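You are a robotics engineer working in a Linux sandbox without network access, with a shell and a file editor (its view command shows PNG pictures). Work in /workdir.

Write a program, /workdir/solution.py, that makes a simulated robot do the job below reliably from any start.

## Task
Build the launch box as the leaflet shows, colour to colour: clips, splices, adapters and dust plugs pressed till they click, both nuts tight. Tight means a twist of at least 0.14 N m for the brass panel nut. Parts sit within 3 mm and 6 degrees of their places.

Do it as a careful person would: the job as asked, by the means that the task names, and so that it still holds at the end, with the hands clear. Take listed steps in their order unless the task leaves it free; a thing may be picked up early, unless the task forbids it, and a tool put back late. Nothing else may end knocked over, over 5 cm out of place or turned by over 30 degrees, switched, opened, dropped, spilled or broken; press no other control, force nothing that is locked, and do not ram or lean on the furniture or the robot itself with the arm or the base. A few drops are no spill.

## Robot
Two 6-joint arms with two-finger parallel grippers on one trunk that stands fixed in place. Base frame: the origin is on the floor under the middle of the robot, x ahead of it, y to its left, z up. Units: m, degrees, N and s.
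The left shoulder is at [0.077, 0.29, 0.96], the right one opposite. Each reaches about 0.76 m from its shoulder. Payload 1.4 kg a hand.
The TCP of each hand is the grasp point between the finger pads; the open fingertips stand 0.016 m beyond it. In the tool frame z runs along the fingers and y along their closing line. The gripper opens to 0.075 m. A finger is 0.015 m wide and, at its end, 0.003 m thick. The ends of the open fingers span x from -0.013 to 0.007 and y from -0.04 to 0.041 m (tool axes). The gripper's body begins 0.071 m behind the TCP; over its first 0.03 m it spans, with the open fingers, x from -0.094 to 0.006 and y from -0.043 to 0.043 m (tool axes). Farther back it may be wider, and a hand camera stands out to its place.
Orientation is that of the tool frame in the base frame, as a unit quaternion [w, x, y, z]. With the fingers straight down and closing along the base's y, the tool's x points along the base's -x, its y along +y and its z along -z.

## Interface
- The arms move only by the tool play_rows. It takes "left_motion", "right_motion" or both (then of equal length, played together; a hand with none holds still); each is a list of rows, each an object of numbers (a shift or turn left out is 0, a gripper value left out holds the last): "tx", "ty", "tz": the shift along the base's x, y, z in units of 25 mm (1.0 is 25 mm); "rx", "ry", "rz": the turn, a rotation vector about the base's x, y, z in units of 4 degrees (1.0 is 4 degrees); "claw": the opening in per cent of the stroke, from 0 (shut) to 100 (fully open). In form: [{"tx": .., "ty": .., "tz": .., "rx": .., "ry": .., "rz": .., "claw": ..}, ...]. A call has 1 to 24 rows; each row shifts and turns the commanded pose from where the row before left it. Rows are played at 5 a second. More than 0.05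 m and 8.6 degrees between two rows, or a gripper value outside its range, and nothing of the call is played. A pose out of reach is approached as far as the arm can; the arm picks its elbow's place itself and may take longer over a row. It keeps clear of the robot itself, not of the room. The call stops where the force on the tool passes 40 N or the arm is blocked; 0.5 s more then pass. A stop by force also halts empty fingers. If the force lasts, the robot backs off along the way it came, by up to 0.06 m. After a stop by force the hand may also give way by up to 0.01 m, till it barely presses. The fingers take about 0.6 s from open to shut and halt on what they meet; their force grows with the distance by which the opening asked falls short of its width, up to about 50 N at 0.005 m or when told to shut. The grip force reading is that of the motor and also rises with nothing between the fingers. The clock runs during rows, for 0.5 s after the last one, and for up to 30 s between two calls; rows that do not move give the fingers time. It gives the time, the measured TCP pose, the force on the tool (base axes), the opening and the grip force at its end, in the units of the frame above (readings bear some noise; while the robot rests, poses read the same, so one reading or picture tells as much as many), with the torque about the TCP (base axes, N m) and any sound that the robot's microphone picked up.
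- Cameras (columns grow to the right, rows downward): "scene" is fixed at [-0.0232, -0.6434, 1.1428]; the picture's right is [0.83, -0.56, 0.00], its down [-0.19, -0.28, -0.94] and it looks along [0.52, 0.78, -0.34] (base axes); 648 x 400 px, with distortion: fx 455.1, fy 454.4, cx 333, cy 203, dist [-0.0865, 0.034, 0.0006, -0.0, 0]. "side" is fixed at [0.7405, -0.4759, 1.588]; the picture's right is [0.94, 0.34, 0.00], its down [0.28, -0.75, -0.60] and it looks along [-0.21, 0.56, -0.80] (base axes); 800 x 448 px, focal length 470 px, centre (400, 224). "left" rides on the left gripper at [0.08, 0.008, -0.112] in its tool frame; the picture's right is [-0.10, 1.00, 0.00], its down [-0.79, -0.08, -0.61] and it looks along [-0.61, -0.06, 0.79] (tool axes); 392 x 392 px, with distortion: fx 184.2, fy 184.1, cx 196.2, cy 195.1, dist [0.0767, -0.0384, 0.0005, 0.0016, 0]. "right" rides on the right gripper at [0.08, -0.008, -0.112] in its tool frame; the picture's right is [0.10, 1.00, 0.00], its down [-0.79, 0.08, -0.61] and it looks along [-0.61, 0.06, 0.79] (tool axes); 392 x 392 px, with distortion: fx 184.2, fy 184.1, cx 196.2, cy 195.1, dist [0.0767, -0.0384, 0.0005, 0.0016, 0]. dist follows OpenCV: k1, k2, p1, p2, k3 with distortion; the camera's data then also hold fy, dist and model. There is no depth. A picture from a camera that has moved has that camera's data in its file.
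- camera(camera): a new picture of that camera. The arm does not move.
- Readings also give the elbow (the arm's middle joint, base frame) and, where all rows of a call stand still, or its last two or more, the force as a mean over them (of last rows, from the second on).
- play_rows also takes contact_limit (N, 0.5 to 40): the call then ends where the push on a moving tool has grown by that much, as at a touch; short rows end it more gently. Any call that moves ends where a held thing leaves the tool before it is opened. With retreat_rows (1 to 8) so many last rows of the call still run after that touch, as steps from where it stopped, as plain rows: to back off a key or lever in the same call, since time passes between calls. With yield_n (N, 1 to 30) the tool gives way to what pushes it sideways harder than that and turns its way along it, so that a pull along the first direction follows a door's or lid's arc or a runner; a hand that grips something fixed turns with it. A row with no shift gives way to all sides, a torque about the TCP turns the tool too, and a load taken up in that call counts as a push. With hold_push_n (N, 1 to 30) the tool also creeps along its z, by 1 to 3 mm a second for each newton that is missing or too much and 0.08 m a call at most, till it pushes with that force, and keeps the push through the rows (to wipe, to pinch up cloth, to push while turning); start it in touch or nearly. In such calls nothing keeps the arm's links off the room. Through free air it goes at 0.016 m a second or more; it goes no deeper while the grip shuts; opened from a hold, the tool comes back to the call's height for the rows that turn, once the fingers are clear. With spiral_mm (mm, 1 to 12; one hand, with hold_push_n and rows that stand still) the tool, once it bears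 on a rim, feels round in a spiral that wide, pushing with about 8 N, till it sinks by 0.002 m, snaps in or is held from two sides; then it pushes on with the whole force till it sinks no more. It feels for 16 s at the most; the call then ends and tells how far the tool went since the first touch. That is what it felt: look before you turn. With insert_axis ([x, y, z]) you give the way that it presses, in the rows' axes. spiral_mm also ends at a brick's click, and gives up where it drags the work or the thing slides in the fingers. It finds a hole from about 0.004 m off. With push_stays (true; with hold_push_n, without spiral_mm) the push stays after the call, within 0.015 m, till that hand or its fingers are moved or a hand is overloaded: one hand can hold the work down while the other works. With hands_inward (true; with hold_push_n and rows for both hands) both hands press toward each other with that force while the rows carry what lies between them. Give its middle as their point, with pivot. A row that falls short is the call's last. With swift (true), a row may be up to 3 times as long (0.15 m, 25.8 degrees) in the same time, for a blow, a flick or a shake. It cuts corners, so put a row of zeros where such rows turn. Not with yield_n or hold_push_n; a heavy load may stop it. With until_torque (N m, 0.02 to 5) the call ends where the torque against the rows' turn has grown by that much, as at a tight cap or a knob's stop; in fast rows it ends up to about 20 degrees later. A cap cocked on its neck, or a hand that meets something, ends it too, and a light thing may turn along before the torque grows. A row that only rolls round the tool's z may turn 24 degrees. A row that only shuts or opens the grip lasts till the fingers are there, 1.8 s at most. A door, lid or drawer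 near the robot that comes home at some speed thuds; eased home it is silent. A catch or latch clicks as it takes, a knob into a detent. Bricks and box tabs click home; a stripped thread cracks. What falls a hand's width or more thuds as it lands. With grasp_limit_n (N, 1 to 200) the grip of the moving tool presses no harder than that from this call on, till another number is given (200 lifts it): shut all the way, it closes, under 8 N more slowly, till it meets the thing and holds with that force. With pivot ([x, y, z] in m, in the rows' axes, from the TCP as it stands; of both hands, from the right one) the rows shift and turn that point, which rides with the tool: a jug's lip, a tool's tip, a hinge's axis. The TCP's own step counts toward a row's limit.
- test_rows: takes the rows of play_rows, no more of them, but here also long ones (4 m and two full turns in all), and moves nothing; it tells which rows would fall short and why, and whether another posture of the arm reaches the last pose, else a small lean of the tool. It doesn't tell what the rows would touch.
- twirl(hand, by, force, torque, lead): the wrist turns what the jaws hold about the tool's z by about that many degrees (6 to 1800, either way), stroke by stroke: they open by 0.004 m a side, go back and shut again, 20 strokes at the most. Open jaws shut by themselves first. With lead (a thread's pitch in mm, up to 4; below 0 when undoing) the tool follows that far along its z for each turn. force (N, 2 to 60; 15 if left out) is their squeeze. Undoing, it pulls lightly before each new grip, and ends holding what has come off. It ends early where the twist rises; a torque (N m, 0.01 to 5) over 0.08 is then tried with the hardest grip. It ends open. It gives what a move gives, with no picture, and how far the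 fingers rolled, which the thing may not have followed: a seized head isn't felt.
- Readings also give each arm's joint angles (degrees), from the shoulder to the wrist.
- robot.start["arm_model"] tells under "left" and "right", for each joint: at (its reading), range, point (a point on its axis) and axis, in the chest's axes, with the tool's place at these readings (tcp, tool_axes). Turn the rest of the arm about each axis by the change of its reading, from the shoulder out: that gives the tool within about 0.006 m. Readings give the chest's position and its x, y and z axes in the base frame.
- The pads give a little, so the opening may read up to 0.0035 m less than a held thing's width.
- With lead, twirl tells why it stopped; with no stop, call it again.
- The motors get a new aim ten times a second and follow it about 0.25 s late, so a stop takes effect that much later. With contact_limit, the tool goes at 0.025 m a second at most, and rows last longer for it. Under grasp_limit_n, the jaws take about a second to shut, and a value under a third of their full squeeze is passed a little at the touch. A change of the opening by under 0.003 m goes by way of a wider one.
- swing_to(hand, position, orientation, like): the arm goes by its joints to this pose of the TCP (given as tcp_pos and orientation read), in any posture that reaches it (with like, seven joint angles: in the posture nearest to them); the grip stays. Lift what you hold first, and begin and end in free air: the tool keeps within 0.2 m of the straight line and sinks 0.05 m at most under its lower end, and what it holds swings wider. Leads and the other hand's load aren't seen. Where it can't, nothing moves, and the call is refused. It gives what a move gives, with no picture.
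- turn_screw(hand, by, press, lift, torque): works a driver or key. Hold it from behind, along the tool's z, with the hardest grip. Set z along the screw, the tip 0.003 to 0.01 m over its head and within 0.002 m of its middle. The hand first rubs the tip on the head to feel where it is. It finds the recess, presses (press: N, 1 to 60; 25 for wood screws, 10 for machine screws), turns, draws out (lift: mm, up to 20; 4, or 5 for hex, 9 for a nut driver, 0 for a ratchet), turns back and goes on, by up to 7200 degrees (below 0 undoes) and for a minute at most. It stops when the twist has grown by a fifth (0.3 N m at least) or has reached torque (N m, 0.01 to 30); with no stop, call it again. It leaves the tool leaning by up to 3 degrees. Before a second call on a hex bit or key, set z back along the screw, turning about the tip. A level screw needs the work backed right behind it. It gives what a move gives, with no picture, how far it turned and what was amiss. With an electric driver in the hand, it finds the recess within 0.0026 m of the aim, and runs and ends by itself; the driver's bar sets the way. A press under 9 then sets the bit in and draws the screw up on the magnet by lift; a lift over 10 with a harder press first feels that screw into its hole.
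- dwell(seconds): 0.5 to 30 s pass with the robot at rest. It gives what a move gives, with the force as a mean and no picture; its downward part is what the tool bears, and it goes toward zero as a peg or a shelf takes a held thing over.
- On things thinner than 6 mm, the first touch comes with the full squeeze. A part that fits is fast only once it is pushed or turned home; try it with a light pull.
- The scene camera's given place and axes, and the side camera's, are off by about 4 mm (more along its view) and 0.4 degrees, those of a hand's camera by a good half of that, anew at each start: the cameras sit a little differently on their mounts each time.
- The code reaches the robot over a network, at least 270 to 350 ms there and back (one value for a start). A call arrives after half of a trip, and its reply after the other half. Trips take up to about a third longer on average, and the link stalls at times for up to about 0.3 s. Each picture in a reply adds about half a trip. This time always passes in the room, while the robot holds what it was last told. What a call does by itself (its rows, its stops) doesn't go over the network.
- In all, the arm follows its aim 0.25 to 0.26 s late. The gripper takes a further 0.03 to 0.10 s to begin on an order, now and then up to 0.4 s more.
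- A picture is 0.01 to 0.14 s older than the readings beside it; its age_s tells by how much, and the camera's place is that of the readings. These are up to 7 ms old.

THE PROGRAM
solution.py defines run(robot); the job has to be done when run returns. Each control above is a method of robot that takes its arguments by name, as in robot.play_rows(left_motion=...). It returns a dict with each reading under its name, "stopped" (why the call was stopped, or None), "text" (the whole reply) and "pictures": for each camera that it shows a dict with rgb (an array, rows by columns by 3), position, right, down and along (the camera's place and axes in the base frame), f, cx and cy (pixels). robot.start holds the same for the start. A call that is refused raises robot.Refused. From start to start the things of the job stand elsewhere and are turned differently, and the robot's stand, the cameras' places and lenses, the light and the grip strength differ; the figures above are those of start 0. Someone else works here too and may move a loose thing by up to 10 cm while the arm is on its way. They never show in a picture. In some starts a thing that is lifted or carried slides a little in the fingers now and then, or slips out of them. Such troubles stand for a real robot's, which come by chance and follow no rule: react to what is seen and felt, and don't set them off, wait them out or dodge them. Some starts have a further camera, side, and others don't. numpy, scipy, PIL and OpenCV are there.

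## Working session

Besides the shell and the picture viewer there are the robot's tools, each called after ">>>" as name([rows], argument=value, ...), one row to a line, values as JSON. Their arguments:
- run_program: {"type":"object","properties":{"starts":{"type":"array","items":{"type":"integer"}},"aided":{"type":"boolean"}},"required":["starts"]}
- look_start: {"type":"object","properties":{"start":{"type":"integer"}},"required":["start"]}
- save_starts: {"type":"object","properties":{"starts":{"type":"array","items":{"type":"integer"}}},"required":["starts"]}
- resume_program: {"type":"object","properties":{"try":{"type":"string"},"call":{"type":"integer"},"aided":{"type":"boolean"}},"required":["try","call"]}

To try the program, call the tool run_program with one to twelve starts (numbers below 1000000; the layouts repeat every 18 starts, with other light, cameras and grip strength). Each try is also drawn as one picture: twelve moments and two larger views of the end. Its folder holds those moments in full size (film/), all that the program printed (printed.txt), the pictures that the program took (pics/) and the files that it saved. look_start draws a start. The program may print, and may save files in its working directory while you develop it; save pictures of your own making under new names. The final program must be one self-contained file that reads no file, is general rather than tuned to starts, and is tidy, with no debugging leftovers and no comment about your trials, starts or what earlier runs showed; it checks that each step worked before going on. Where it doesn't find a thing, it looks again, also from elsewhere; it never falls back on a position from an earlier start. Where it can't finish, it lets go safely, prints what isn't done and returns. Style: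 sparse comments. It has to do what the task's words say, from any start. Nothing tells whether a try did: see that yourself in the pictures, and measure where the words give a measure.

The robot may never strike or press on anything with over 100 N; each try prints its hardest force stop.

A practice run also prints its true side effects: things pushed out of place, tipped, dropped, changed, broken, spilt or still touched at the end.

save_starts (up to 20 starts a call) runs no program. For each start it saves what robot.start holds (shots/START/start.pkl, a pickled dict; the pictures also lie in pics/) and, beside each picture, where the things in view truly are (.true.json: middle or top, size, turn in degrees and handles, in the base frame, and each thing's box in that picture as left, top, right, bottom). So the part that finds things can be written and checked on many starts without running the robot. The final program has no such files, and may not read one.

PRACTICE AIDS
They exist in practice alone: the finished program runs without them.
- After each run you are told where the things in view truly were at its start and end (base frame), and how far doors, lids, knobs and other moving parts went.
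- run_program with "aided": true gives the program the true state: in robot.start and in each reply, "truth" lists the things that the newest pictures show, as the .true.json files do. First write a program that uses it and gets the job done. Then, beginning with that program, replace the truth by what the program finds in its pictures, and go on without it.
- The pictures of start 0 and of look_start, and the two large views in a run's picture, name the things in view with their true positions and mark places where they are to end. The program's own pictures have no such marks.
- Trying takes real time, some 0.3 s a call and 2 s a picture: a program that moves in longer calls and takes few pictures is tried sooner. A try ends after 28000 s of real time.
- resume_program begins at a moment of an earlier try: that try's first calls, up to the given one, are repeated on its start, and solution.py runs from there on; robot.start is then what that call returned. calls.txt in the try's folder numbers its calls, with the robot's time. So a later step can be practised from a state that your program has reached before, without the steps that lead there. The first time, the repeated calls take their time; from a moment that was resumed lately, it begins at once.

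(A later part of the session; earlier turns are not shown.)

```bash
cd /workdir; cat src/g_job.py | tail -n +421
```

```text
        if over > 0.025:
            arm.glide(shifted(F @ mouth, UP * over) @ inv(thing.local))
        weight = tolerances(0.35, *((1.0, 0.25) if thing.kind == 'panel' else (1.3, 15 if thing.form.lathed else 1.2)))
        touches, clicks, poised = [], arm.clicks, False
        for _ in range(14):
            tried = [(T @ thing.local - mouth)[:2, 3] / MM for T in touches]
            aim = shifted(mouth, np.r_[next_offset(tried, PLAY[step.kind]), 0] * MM)
            if not poised:
                self.poise(arm, F @ aim, thing.local)
                F = self.seat_frame(frame)
            arm.settle(F @ aim, thing.local, weight, 1.0, 4, **FINE)
            arm.dip(thing.T[2, 3] - (F @ aim)[2, 3] + (0.012 if arm.weight else 0.007), thing.local)
            F = self.seat_frame(frame)
            touches.append(inv(F) @ arm.tool)
            sunk = (mouth - touches[-1] @ thing.local)[2, 3]
            self.touched(step, aim, mouth, touches, sunk)
            if self.send_home(step, F @ seat, sunk, len(touches), clicks):
                self.fitted[step.name] = thing
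                return self.release(arm, frame, shifted(seat, UP * entry * (step.kind == 'nut')))
            self.feel(arm)
            poised = self.back_off(F @ mouth)
            if abs(sunk) < 2.5 * MM and len(touches) == 1 and thing.kind in SHAPE and thing.kind != 'splice':
                ray = unit(thing.local[:3, 3] - arm.camera[:3, 3])
                thing.local = shifted(thing.local, -0.7 * sunk * ray / ray[2])
        raise Trouble(f'the {step.kind} does not go in')

    def touched(self, *a):
        pass

    def back_off(self, mouth):
        """Lifts the part off its seat; tells whether it is still poised over it."""
        arm = self.left
        for _ in range(3):
            height = arm.load.T[2, 3] - mouth[2, 3]
            if height < 3.5 * MM:
                arm.dip(height - 0.8 * POISE, arm.load.local)
        return norm(arm.correction(mouth, arm.load.local, tolerances(1, 1, 90), (), (1,))[1] / [4 * MM, 4 * MM, 1, 0.04, 0.04, 9]) < 1

    def holds_fast(self):
        """Tries the held part with a light pull."""
        arm = self.left
        arm.relax()
        before = arm.tool[2, 3]
        arm.dip(-6 * MM, arm.load.local)
        fast = arm.tool[2, 3] - before < 2.5 * MM
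        if fast:
            arm.relax()
        return fast

    def send_home(self, step, seat, sunk, touches, clicks):
        arm, thing = self.left, self.left.load

        def short():
            return thing.T[2, 3] - seat[2, 3]

        if step.kind == 'nut':
            start = shifted(arm.tool, -UP * 4 * MM)
            axis = thing.T[:3, 3]
            arm.roll(start, -STROKE_ANGLE, axis)
            if self.holds_fast():
                return True
            arm.roll(shifted(turned(start, -UP * STROKE_ANGLE, axis), UP * 0.014), STROKE_ANGLE, axis)
            return False
        if step.kind in ('spool', 'panel'):
            if sunk > 2.5 * MM:
                arm.weight = 0.0
                arm.glide(shifted(arm.tool, -UP * short()), free_air=False)
                arm.weight = NEWTONS.get(step.kind, 0.0)
            return short() < (2 * MM if step.kind == 'panel' else 0.012)
        if sunk > 2 * MM or step.kind in ('clip', 'splice') and (touches < 5 or sunk > MM):
            for force in (15, 25):
                if arm.clicks == clicks and (force == 15 or short() < 0.6 * ENTRY[step.kind] * MM + MM):
                    arm.push(force)
            arm.relax()
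            return arm.clicks > clicks or short() < 2.5 * MM and self.holds_fast()
        return arm.clicks > clicks

    def tighten(self, step):
        """Runs a started nut down, stroke by stroke, till the thread is used up and the twist stays firm."""
        arm, nut, firm = self.left, self.fitted[step.name], 0

        def start_at(F, yaw):
            return hand_at((F @ nut.local)[:3, 3] + UP * 8 * MM, yaw, 0)

        def off_start(yaw):
            q = arm.solve(start_at(self.bench.case.T, yaw))
            return np.inf if q is None else abs(q[5] - STROKE_START)

        yaw = min(rad(range(0, 360, 3)), key=off_start)
        self.travel(arm, shifted(start_at(self.bench.case.T, yaw), UP * 0.025), 0.036)
        self.poise(arm, start_at(self.seat_frame(self.bench.case), yaw))
        for _ in range(20):
            F = self.seat_frame(self.bench.case)
            start, axis = start_at(F, yaw), (F @ nut.local)[:3, 3]
            arm.settle(start, weight=tolerances(1.2, 2, 10), tries=2)
            arm.relax()
            arm.grip(0, grasp_limit_n=30)
            if arm.width < 0.016:
                self.bench.parts.remove(self.fitted.pop(step.name))
                raise Trouble('the nut has come off its stud')
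            late, before = nut.turned > THREAD - rad(350), arm.q[5]
            reply = arm.roll(start, -STROKE_ANGLE, axis, until_torque=0.18 if late else 0.4)
            angle = arm.q[5] - before
            self.stroked(nut, angle, reply)
            nut.turned += angle
            nut.local = shifted(step.seat, UP * ENTRY['nut'] * MM * max(0.0, 1 - nut.turned / THREAD))
            firm = firm + 1 if late and reply['stopped'] and (not firm or angle < rad(45)) else 0
            if firm == 3:
                return self.let_go(arm, 0.015)
            arm.relax()
            arm.grip(0.036)
            arm.roll(turned(start, -UP * angle, axis), angle, axis, pace=0.12, swift=True)
        raise Trouble('the nut does not get tight')

    def stroked(self, *a):
        pass

    def check_panel(self):
        bench, view = self.bench, self.left.look()
        M, score, _ = bench.spot(view, bench.panel, [5 * MM] * 3 + [rad(3)] * 3, 60, False)
        T = view.T @ M
        if score > 0.58 and apply(T, outline(bench.panel))[:, 2].max() > TABLE + (LEDGE + 4) * MM:
            bench.panel.on, bench.panel.local = None, flat(*T[:2, 3], yaw_of(T), T[2, 3])
            del self.fitted[PANEL_STEP.name]
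            raise Trouble('the panel is not down on its ledges')

    # ------------------------------------------------------------ the whole

    def do(self, step):
        if self.unsure or not self.case_at_hand():
            self.bring_case()
        if step.name not in self.fitted:
            self.fetch(step)
            self.fit(step)
        if step.kind == 'panel':
            self.check_panel()
        if step.kind == 'nut':
            self.tighten(step)

    def recover(self):
        """Frees both hands, setting down what they hold."""
        for arm in (self.left, self.right):
            thing = arm.load
            if thing:
                arm.grip(0)
                if arm.width < 0.5 * arm.held_width:
                    thing.local, thing.on = flat(*thing.T[:2, 3], yaw_of(thing.T)), None
                    arm.load, arm.weight = None, 0.0
                else:
                    self.rise(arm)
                    goal, grasp = thing.origin, Grasp(0, arm.tool, thing.local, arm.width + 0.012, arm.width, None)
                    with contextlib.suppress(Trouble):
                        goal = transfer(self.bench, self.left, [(arm, grasp)], thing, self.rng).goal
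                    self.set_down(arm, goal)
            if arm.tool[2, 3] < TABLE + 0.11 and not arm.clear:
                self.let_go(arm, max(0.008, 0.02 - arm.width))

    def persist(self, action, *arguments):
        for tries_left in range(7, -1, -1):
            try:
                self.recover()
                action(*arguments)
                self.unsure = False
                return
            except Trouble as trouble:
                self.unsure = True
                print(f'Trying again: {trouble}.' if tries_left else f'Giving up: {trouble}.')
                if not tries_left:
                    raise

    def withdraw(self):
        for arm in (self.left, self.right):
            self.park(arm)

    def build(self):
        todo = list(STEPS)
        try:
            self.persist(self.survey)
            self.persist(self.prepare)
            while todo:
                self.persist(self.do, todo[0])
                todo.pop(0)
        except Trouble:
            print('Not done:', ', '.join(step.name for step in todo))
        with contextlib.suppress(Trouble):
            self.persist(self.withdraw)


def run(robot):
    Job(robot).build()
```

```bash
cd /workdir; cat src/d_world.py
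```

```text
# ---------------------------------------------------------------- what stands where

FREE = np.eye(6)
CASE, PANEL = Model(case_solids()), Model(panel_solids())
SHUT_CASE = Model(case_solids(), raised(panel_solids(), LEDGE))
SEATED_PANEL = Model(panel_solids(), raised(case_solids(), -LEDGE))
FORM = dict(SHAPE, case=CASE, panel=PANEL)
KINDS = {RED: ['clip'], ORANGE: ['spool'], PURPLE: ['splice'], WARM: ['spool', 'nut', 'adapter', 'plug'],
         GREEN: ['adapter', 'plug'], TEAL: ['adapter', 'plug'], BLUE: ['adapter', 'plug']}
AREA = dict(spool=2500e-6, clip=500e-6, splice=300e-6, nut=470e-6, adapter=400e-6, plug=200e-6)
BRASS_SATURATION = 0.5
TRAY_FLOOR = 6 * MM
CELL = 0.005
CELLS = np.stack(np.meshgrid(np.arange(0.24, 0.88, CELL), np.arange(-0.52, 0.78, CELL), TABLE), -1)[:, :, 0]


class Thing:
    """A part, the case, the panel or a fixture. Its pose is kept relative to the thing or arm that it is on."""

    def __init__(self, kind, hue=None, T=None, form=None):
        self.kind, self.hue, self.local, self.own_form = kind, hue, T, form
        self.on = self.taken = self.origin = None
        self.blobs, self.failed = [], []
        self.known = False
        self.turned = 0.0

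    @property
    def form(self):
        return self.own_form or FORM[self.kind]

    @property
    def held(self):
        return isinstance(self.on, Arm)

    @property
    def T(self):
        return self.local if self.on is None else (self.on.tool if self.held else self.on.T) @ self.local

    @property
    def centre(self):
        return apply(self.T, self.form.middle)

    @property
    def hull(self):
        return apply(self.T, self.form.hull)

    @property
    def lift(self):
        return self.hull[:, 2].min() - TABLE

    @property
    def girth(self):
        return norm((self.hull - self.centre)[:, :2], axis=1).max()

    def spacing(self, X):
        """How far points are from the thing's footprint."""
        if self.kind in SHAPE:
            return norm(X[..., :2] - self.centre[:2], axis=-1) - self.girth
        d = abs(apply(inv(self.T), X)[..., :2]) - self.form.size[:2] / 2
        return norm(np.maximum(d, 0), axis=-1) + np.minimum(d.max(-1), 0)

    def put(self, T):
        if isinstance(self.on, Thing):
            self.on.put(T @ inv(self.local))
        else:
            self.local = inv(self.on.tool) @ T if self.held else T

    def doubt(self, kind):
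        """How unlike that kind the part's blobs are."""
        if self.known:
            return 0.0 if kind == self.kind else np.inf
        area = np.median([b.area(self.centre) for b in self.blobs])
        return 3 * abs(np.log(area / AREA[kind])) + off_colour(self.blobs, kind) + 1 / len(self.blobs)

    def sighted(self, blob, height):
        self.blobs = [b for b in self.blobs if b.whole] + [blob]
        centre = triangulate(self.blobs, height)
        self.local = pose(p=centre - self.form.middle)
        self.kind = min(KINDS[self.hue], key=self.doubt)
        self.local = pose(p=centre - self.form.middle)


def off_colour(blobs, kind):
    brass = np.percentile([b.saturation for b in blobs], 75) > BRASS_SATURATION
    return blobs[0].hue == WARM and kind != 'spool' and brass != (kind == 'nut')


def triangulate(blobs, height, weight=0.03):
    across = [np.eye(3) - np.outer(b.ray, b.ray) for b in blobs]
    return np.linalg.solve(sum(across) + weight * np.outer(UP, UP),
                           sum(A @ b.eye for A, b in zip(across, blobs)) + weight * height * UP)


def rests(kind, leaning):
    """The orientations in which a part can come to rest, each with the turns to try and a handicap."""
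    shape, full = SHAPE[kind], rad(np.arange(0, 360, 22.5))
    turns = full[:1] if shape.lathed else full[:8]
    if leaning:
        slants = [rot_y(rad(a)) @ rot_z(rad(b)) for a in (35, 130) for b in ([0] if shape.lathed else [0, 90])]
        return [(R, full, 1.5) for R in slants] + [(np.eye(3), turns, 1.4)]
    overturned = [(rot_x(np.pi), turns, 1.35)] if kind in ('nut', 'clip') else []
    return [(np.eye(3), turns, 1.0)] + [(R, full, 1.15) for R in shape.sides()] + overturned


def fixture(X):
    """A tray or the leaflet as a box round its outline X. Only the leaflet's near side lies on the table."""
    leaflet = X[:, 0].max() > 0.8

    def bulk(R):
        return (X @ R)[:, 0].mean() - (X @ R)[:, 0].min() if leaflet else np.ptp(X @ R, axis=0)[:2].prod()

    R = min((rot_z(a) for a in rad(range(-45, 45))), key=bulk)
    low, high = (X @ R).min(0), (X @ R).max(0)
    dx, dy, _ = (high - low) / MM + 4
    solids = [box(0, 0, 0, 50, dx, dy)] if leaflet else [box(0, 0, 0, 6, dx, dy), box(0, 0, 0, 15, dx - 16, dy - 16)]
    return Thing('leaflet' if leaflet else 'tray', T=pose(R, R @ (low + high) / 2), form=Solids(solids))


def clearance(X, thing, cap):
    near = X[norm(X - thing.centre, axis=1) < thing.form.radius + cap]
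    return min(cap, thing.form.distances(apply(inv(thing.T), near)).min()) if len(near) else cap


class Bench:
    """All that is known of the table top."""

    def __init__(self):
        self.case, self.panel = Thing('case'), Thing('panel')
        self.parts, self.fixtures, self.reserved, self.strays = [], [], [], []
        self.edges = None

    @property
    def frames(self):
        return [t for t in (self.case, self.panel) if t.local is not None]

    @property
    def things(self):
        return self.frames + self.parts + self.fixtures

    @property
    def loose(self):
        return [p for p in self.parts if p.on is None]

    @property
    def shut(self):
        return self.panel.on is self.case

    @contextlib.contextmanager
    def keeping_off(self, place):
        """Nothing is set down on the place meanwhile."""
        self.reserved.append(place)
        try:
            yield place
        finally:
            self.reserved.remove(place)

    def model(self, frame):
        return frame.form if not self.shut else SHUT_CASE if frame is self.case else SEATED_PANEL

    def on_show(self):
        """The held part and those fitted parts that the panel does not cover."""
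        return [p for p in self.parts if p.on and (not self.shut or p.kind in ('nut', 'adapter', 'plug'))]

    def first_hit(self, eye, rays):
        """How far each ray goes before it meets case or panel."""
        return np.min([np.full(len(rays), np.inf)] + [
            f.form.cast(apply(inv(f.T), eye), rays @ f.T[:3, :3])[0] for f in self.frames], axis=0)

    def open_to(self, eye, X, margin):
        return self.first_hit(eye, unit(X - eye)) > norm(X - eye, axis=1) - margin

    def in_plain_sight(self, eye, centre, radius):
        return self.open_to(eye, centre + radius * np.r_[[[0, 0, 0]], FREE[:2, :3], -FREE[:2, :3]], radius).all()

    # ------------------------------------------------------------ case and panel

    def marks(self, frame):
        if frame is self.panel:
            return [(CLASS[k], c) for _, c, _, k in PANEL.paint]
        wound = {p.hue for p in self.parts if p.on is self.case and p.kind == 'spool'}
        return [(CLASS[k], np.array([x, y, 30 if CLASS[k] in wound else 9]) * MM) for k, (x, y) in HUBS.items()]

    def guesses(self, view, frame):
        """Poses of the frame that put its coloured marks on blobs."""
        marks, z = self.marks(frame), TABLE if frame.local is None else frame.T[2, 3]
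        blobs = {hue: view.blobs(hue)[:6] for hue, _ in marks}
        out = []
        for (hue_a, a), (hue_b, b) in itertools.combinations(marks, 2):
            for A, B in itertools.product(blobs[hue_a], blobs[hue_b]):
                A, B = A.at_height(z + a[2]), B.at_height(z + b[2])
                if norm(b - a) > 0.07 and abs(norm((B - A)[:2]) / norm((b - a)[:2]) - 1) < 0.16:
                    R = rot_z(bearing(B - A) - bearing(b - a))
                    T = pose(R, (A + B) / 2 - R @ (a + b) / 2)
                    uv = np.int32(np.clip(view.pixel(apply(T, [c for _, c in marks])) + 0.5, 0, view.size - 1))
                    hits = np.mean(view.colours[uv[:, 1], uv[:, 0]] == [hue for hue, _ in marks])
                    if hits >= 0.5 or frame is self.case:
                        out.append((hits, T))
        return [T for _, T in sorted(out, key=lambda o: -o[0])[:4]]

    def spot(self, view, frame, spread, least=130, search=True):
        """The frame's pose in the camera's frame, the share of its edges met, and the information on it."""
        model, camera = self.model(frame), inv(view.T)
        pieces = [apply(p.T, np.vstack(rings(s))) for p in self.on_show() for s in p.form.solids]
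        if frame is self.case and not self.shut and self.panel.local is not None and self.panel.lift > 0.02:
            pieces.append(self.panel.hull)
        view.hidden = view.hand | view.covered(pieces, 3)
        fits = [(None, 0.0, None)]
        if frame.local is not None:
            fits.append(fit_edges(view, model, camera @ frame.T, (6, 4, 2.5, 2), spread, least))
        if search and fits[-1][1] < 0.75:
            for T, turn in itertools.product(self.guesses(view, frame), rad([0, -7, 7])):
                if fits[-1][1] < 0.75:
                    fits.append(fit_edges(view, model, camera @ T @ pose(rot_z(turn)), (9, 6, 4, 2.5, 2),
                                          np.maximum(spread, [0.02, 0.02, 0, 0, 0, 0.1]), max(least, 130)))
        return max(fits, key=lambda f: f[1])

    def track(self, view, frame, **options):
        """Updates where the frame stands; returns its pose as this view has it, or None."""
        if self.shut and frame is self.case:
            return self.under_panel(view, self.track(view, self.panel, **options))
        M, score, _ = self.spot(view, frame, [5 * MM, 5 * MM, 1.5 * MM, rad(0.4), rad(0.4), rad(2)], **options)
        if score < 0.58:
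            return None
        T = view.T @ M
        frame.put(flat(T[0, 3], T[1, 3], yaw_of(T), TABLE if frame.local is None else frame.T[2, 3]))
        return T

    def under_panel(self, view, P):
        """The shut case's pose, given the panel's: they differ only by the play between them."""
        if P is None:
            return None
        T = P @ inv(self.panel.local)
        M, score, _ = fit_edges(view, SHUT_CASE, inv(view.T) @ T, (2.5, 2), [0.3 * MM] * 2 + [1e-6] * 3 + [0.003], 60)
        return view.T @ M if score > 0.5 and norm(gap(T, view.T @ M)[:3]) < 2 * MM else T

    def calibrate(self, view):
        """Feeds the view's sightings of case and panel to the rig; tells whether one was taken."""
        rig, taken = view.arm.rig, False
        for frame in (self.case, self.panel):
            M, score, information = self.spot(view, frame, [0.02] * 3 + [0.08] * 3)
            if score < 0.62 or norm(M[:3, 3]) > 0.42:
                continue
            T = view.T @ M
            fits = frame.local is not None and rig.update(view, frame.kind, M, information)
            if not fits and (frame.local is None or score > 0.7 and norm(gap(frame.T, T)[:2]) > 0.015):
                rig.reset(frame.kind, T)
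                fits = rig.update(view, frame.kind, M, information)
            if fits:
                frame.put(rig.place(frame.kind))
                view.arm.locate(view)
                taken = True
        return taken

    # ------------------------------------------------------------ the table

    def table_colours(self, view, X):
        """The view's colours at points of the table's plane, masked where it does not show them."""
        uv, away = view.pixel(X), X - view.T[:3, 3]
        view.hidden = view.hand | view.covered([t.hull for t in self.frames], 3)
        shown = view.shows(uv) & (norm(away, axis=-1) < 0.45) & (away @ view.T[:3, 2] > 0.05)
        return np.ma.array(view.sample(uv).clip(0), mask=np.repeat(~shown[..., None], 3, -1))

    def edge(self, views, axis, start, end, span):
        """Where, going outward along an axis, the first long and sharp change of colour lies."""
        steps = np.arange(start, end, np.sign(end - start) * 2 * MM)
        X = steps[:, None, None] * FREE[axis, :3] + np.linspace(*span, 80)[:, None] * FREE[1 - axis, :3] + UP * TABLE
        rgb = np.ma.log(np.ma.concatenate([self.table_colours(view, X) for view in views], 1) + 10)
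        change = abs(rgb[4:] - rgb[:-4]).max(2)
        return steps[4:][np.argmax(np.r_[(np.ma.median(change, 1).filled(1) > 0.11)[:-1], True])]

    def chart(self, views):
        """Finds the table's extent and the white things on it: trays and the leaflet."""
        self.edges = [self.edge(views, 0, 0.42, 0.24, (-0.3, 0.52)), self.edge(views, 1, 0.44, 0.85, (0.37, 0.75)),
                      self.edge(views, 1, -0.25, -0.6, (0.37, 0.75)) + 0.035]
        seen, white = np.zeros((2,) + CELLS.shape[:2])
        for view in views:
            rgb = self.table_colours(view, CELLS)
            shown = ~rgb.mask[..., 0]
            light, saturation = rgb.data[shown].mean(1), hue_saturation(rgb.data[shown] / view.cast)[1]
            seen[shown] += 1
            white[shown] += (saturation < 0.25) & (light > 1.5 * np.percentile(np.r_[light[saturation < 0.2], 100], 35))
        self.fixtures = []
        white = cv2.morphologyEx(np.uint8((white > 0.5 * seen) & (self.from_edge(CELLS) > 0)), cv2.MORPH_CLOSE, np.ones((3, 3)))
        for contour in cv2.findContours(white, cv2.RETR_EXTERNAL, cv2.CHAIN_APPROX_NONE)[0]:
            if cv2.contourArea(contour) * CELL ** 2 > 0.002:
                self.fixtures.append(fixture(CELLS[contour[:, 0, 1], contour[:, 0, 0]]))

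    def from_edge(self, X):
        near, left, right = self.edges
        return np.min([X[..., 0] - near, left - X[..., 1], X[..., 1] - right], axis=0)

    # ------------------------------------------------------------ small parts

    def paint(self, view, hue, but=None):
        """Where this colour shows without there being a loose part."""
        pieces = [p.hull for p in self.on_show() if p.hue == hue and p is not but]
        for frame in self.frames:
            marks = frame.form.paint[:1] if self.shut and frame is self.case else frame.form.paint
            pieces += [apply(frame.T, np.vstack(rings(s))) for s in marks if CLASS[s[3]] == hue]
        return view.covered(pieces, 4)

    def height_for(self, blob):
        """The likely height of a blob's middle."""
        on_panel = self.shut and self.case.spacing(blob.at_height(TABLE + 0.06)) < 0
        return TABLE + (0.06 if on_panel else 0.01)

    def in_print(self, X):
        return any(t.kind == 'leaflet' and t.spacing(X) < -4 * MM for t in self.fixtures)

    def notice(self, view):
        """Adds the loose parts that the view shows and forgets those that it shows to be gone."""
        eye = view.T[:3, 3]
        for hue in HUES:
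            loose, met = [p for p in self.loose if p.hue == hue], []
            paint = self.paint(view, hue)
            for blob in view.blobs(hue, paint):
                part = min(loose, key=lambda p: blob.miss(p.centre) - p.form.radius, default=None)
                if part is None or blob.miss(part.centre) > part.form.radius + 7 * MM:
                    X = blob.at_height(self.height_for(blob))
                    plausible = (self.from_edge(X) > -0.015 and X[0] < 0.8 and norm(X - eye) < 0.42 and not self.in_print(X)
                                 and (90e-6 if blob.whole else 250e-6) < blob.area(X) < 5000e-6
                                 and (hue == PURPLE or blob.slenderness() < 3.5)
                                 and not any(k == hue and blob.miss(Y) < 0.012 for k, Y in self.strays))
                    if not plausible:
                        continue
                    part = Thing(KINDS[hue][0], hue)
                    loose.append(part)
                    self.parts.append(part)
                if part not in met and not part.known and (blob.whole or not part.blobs):
                    part.sighted(blob, self.height_for(blob))
                met.append(part)
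            for part in loose:
                if self.in_print(part.centre) or part not in met and self.surely_gone(view, part, paint):
                    self.parts.remove(part)

    def surely_gone(self, view, part, paint):
        eye, place = view.T[:3, 3], view.covered([part.hull], 2)
        screen = view.covered([t.hull for t in self.things if t.held], 3)
        return (norm(part.centre - eye) < 0.34 and view.shows(view.pixel(part.hull), 6).all() and place.any()
                and not (view.hand | screen | paint | (view.colours > 0))[place].any()
                and self.in_plain_sight(eye, part.centre, 6 * MM))

    def blob_of(self, view, part):
        centre, radius = part.centre, part.form.radius
        near = [b for b in view.blobs(part.hue, self.paint(view, part.hue, part)) if b.miss(centre) < radius + 7 * MM]
        return max(near, key=lambda b: b.angle * np.exp(-(b.miss(centre) / radius) ** 2), default=None)

    def patch(self, view, part, centre, radius):
        eye, screened = view.T[:3, 3], view.fingers.copy()
        if not self.in_plain_sight(eye, centre, radius):
            v, u = np.nonzero(view.covered([centre + radius * np.r_[np.eye(3), -np.eye(3)] * 1.8]))
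            near = self.first_hit(eye, view.rays(np.c_[u, v]) @ view.T[:3, :3].T) < norm(centre - eye) - radius
            screened[v[near], u[near]] = True
        others = [p.hull for p in self.loose if p.hue == part.hue and p is not part]
        others += [t.hull for t in self.fixtures if t.kind == 'leaflet' and part.hue == WARM]
        return Patch(view, part.hue, centre, radius, screened, self.paint(view, part.hue, part) | view.covered(others, 3))

    def identify(self, part, views):
        """Finds a part's kind and pose from two views; False if they show no such part."""
        blobs = [self.blob_of(view, part) for view in views]
        if None in blobs:
            return False
        X = triangulate(blobs, part.centre[2], 0.003)
        if max(b.miss(X) for b in blobs) > 5 * MM:
            return False
        big = np.mean([b.area(X) for b in blobs]) > 1000e-6
        kinds = KINDS[part.hue]
        if part.hue == WARM:
            kinds = ['spool'] if big else kinds[1:]
        patches = [self.patch(view, part, X, max(SHAPE[k].radius for k in kinds) + 3 * MM) for view in views]
        fits = []
        for leaning, kind in itertools.product((False, True), kinds):
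            if leaning and (big or min(f[0] for f in fits) < 0.05):
                break
            shape, freedom = SHAPE[kind], list(range(6)) if leaning else [0, 1, 2, 5]
            for R, turns, handicap in rests(kind, leaning):
                trials = [pose(rot_z(a) @ R, X - rot_z(a) @ R @ shape.middle) for a in turns]
                T = min(trials, key=lambda T: sum(np.sum(p.misfit(shape, T) ** 2) for p in patches))
                T, cost = fit_part(shape, patches, T, FREE[freedom], np.repeat([0.01, 0.5], 3)[freedom], 4 + 3 * leaning)
                fits.append((cost * handicap * (1 + off_colour(blobs, kind)), kind, T))
        cost, kind, T = min(fits, key=lambda f: f[0])
        if cost > 0.35:
            return False
        part.kind, part.local, part.known = kind, T, True
        self.ground(part)
        return True

    def ground(self, part):
        """Sets a part down on the table or on a tray unless something else may bear it."""
        under = [t for t in self.things if t is not part and t.spacing(part.centre) < 3 * MM]
        on_tray = any(t.kind == 'tray' and t.spacing(part.centre) < -6 * MM for t in under)
        floor = TRAY_FLOOR if on_tray else 0.0
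        if not under or part.lift < floor + 2.5 * MM:
            part.put(shifted(part.T, UP * (floor - part.lift)))

    def correct(self, view, part):
        """Refits a standing part; False if it is not there. A grazing view tells its height, not its turn."""
        steep, blob = view.steepness(part.centre), self.blob_of(view, part)
        rise, turns = np.interp(steep, [0.25, 0.6], [0.8, 0.3]), [UP] * int(steep > 0.36)
        return blob is not None and (self.refit(view, part, rise, turns, blob) or steep < 0.45 and blob.miss(part.centre) < 3 * MM)

    def refit(self, view, part, rise, turns, blob=None):
        """Corrects a part's pose across the line of sight; rise weighs height against place. False: no fit."""
        T, ray = part.T, unit(part.centre - view.T[:3, 3])
        side = unit(np.cross(UP, ray))
        ways = np.array([side, unit(np.cross(ray, side) * [1, 1, rise ** 2])])
        if blob and blob.whole and blob.miss(part.centre) > 4 * MM + 0.1 * part.form.radius:
            steps = np.linalg.solve(np.column_stack([*ways, -blob.ray]), blob.eye - part.centre)
            T = shifted(T, steps[:2] @ ways)
        turns = [a for a in turns if not part.form.lathed or abs(a @ T[:3, 2]) < 0.9]
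        freedom = [np.r_[w, 0, 0, 0] for w in ways] + [np.r_[0, 0, 0, a] for a in turns]
        patch = self.patch(view, part, apply(T, part.form.middle), part.form.radius + 4 * MM)
        T, cost = fit_part(part.form, [patch], T, freedom, [0.01] * 2 + [0.2] * len(turns))
        if cost < 0.3:
            part.put(T)
        return cost < 0.3
```

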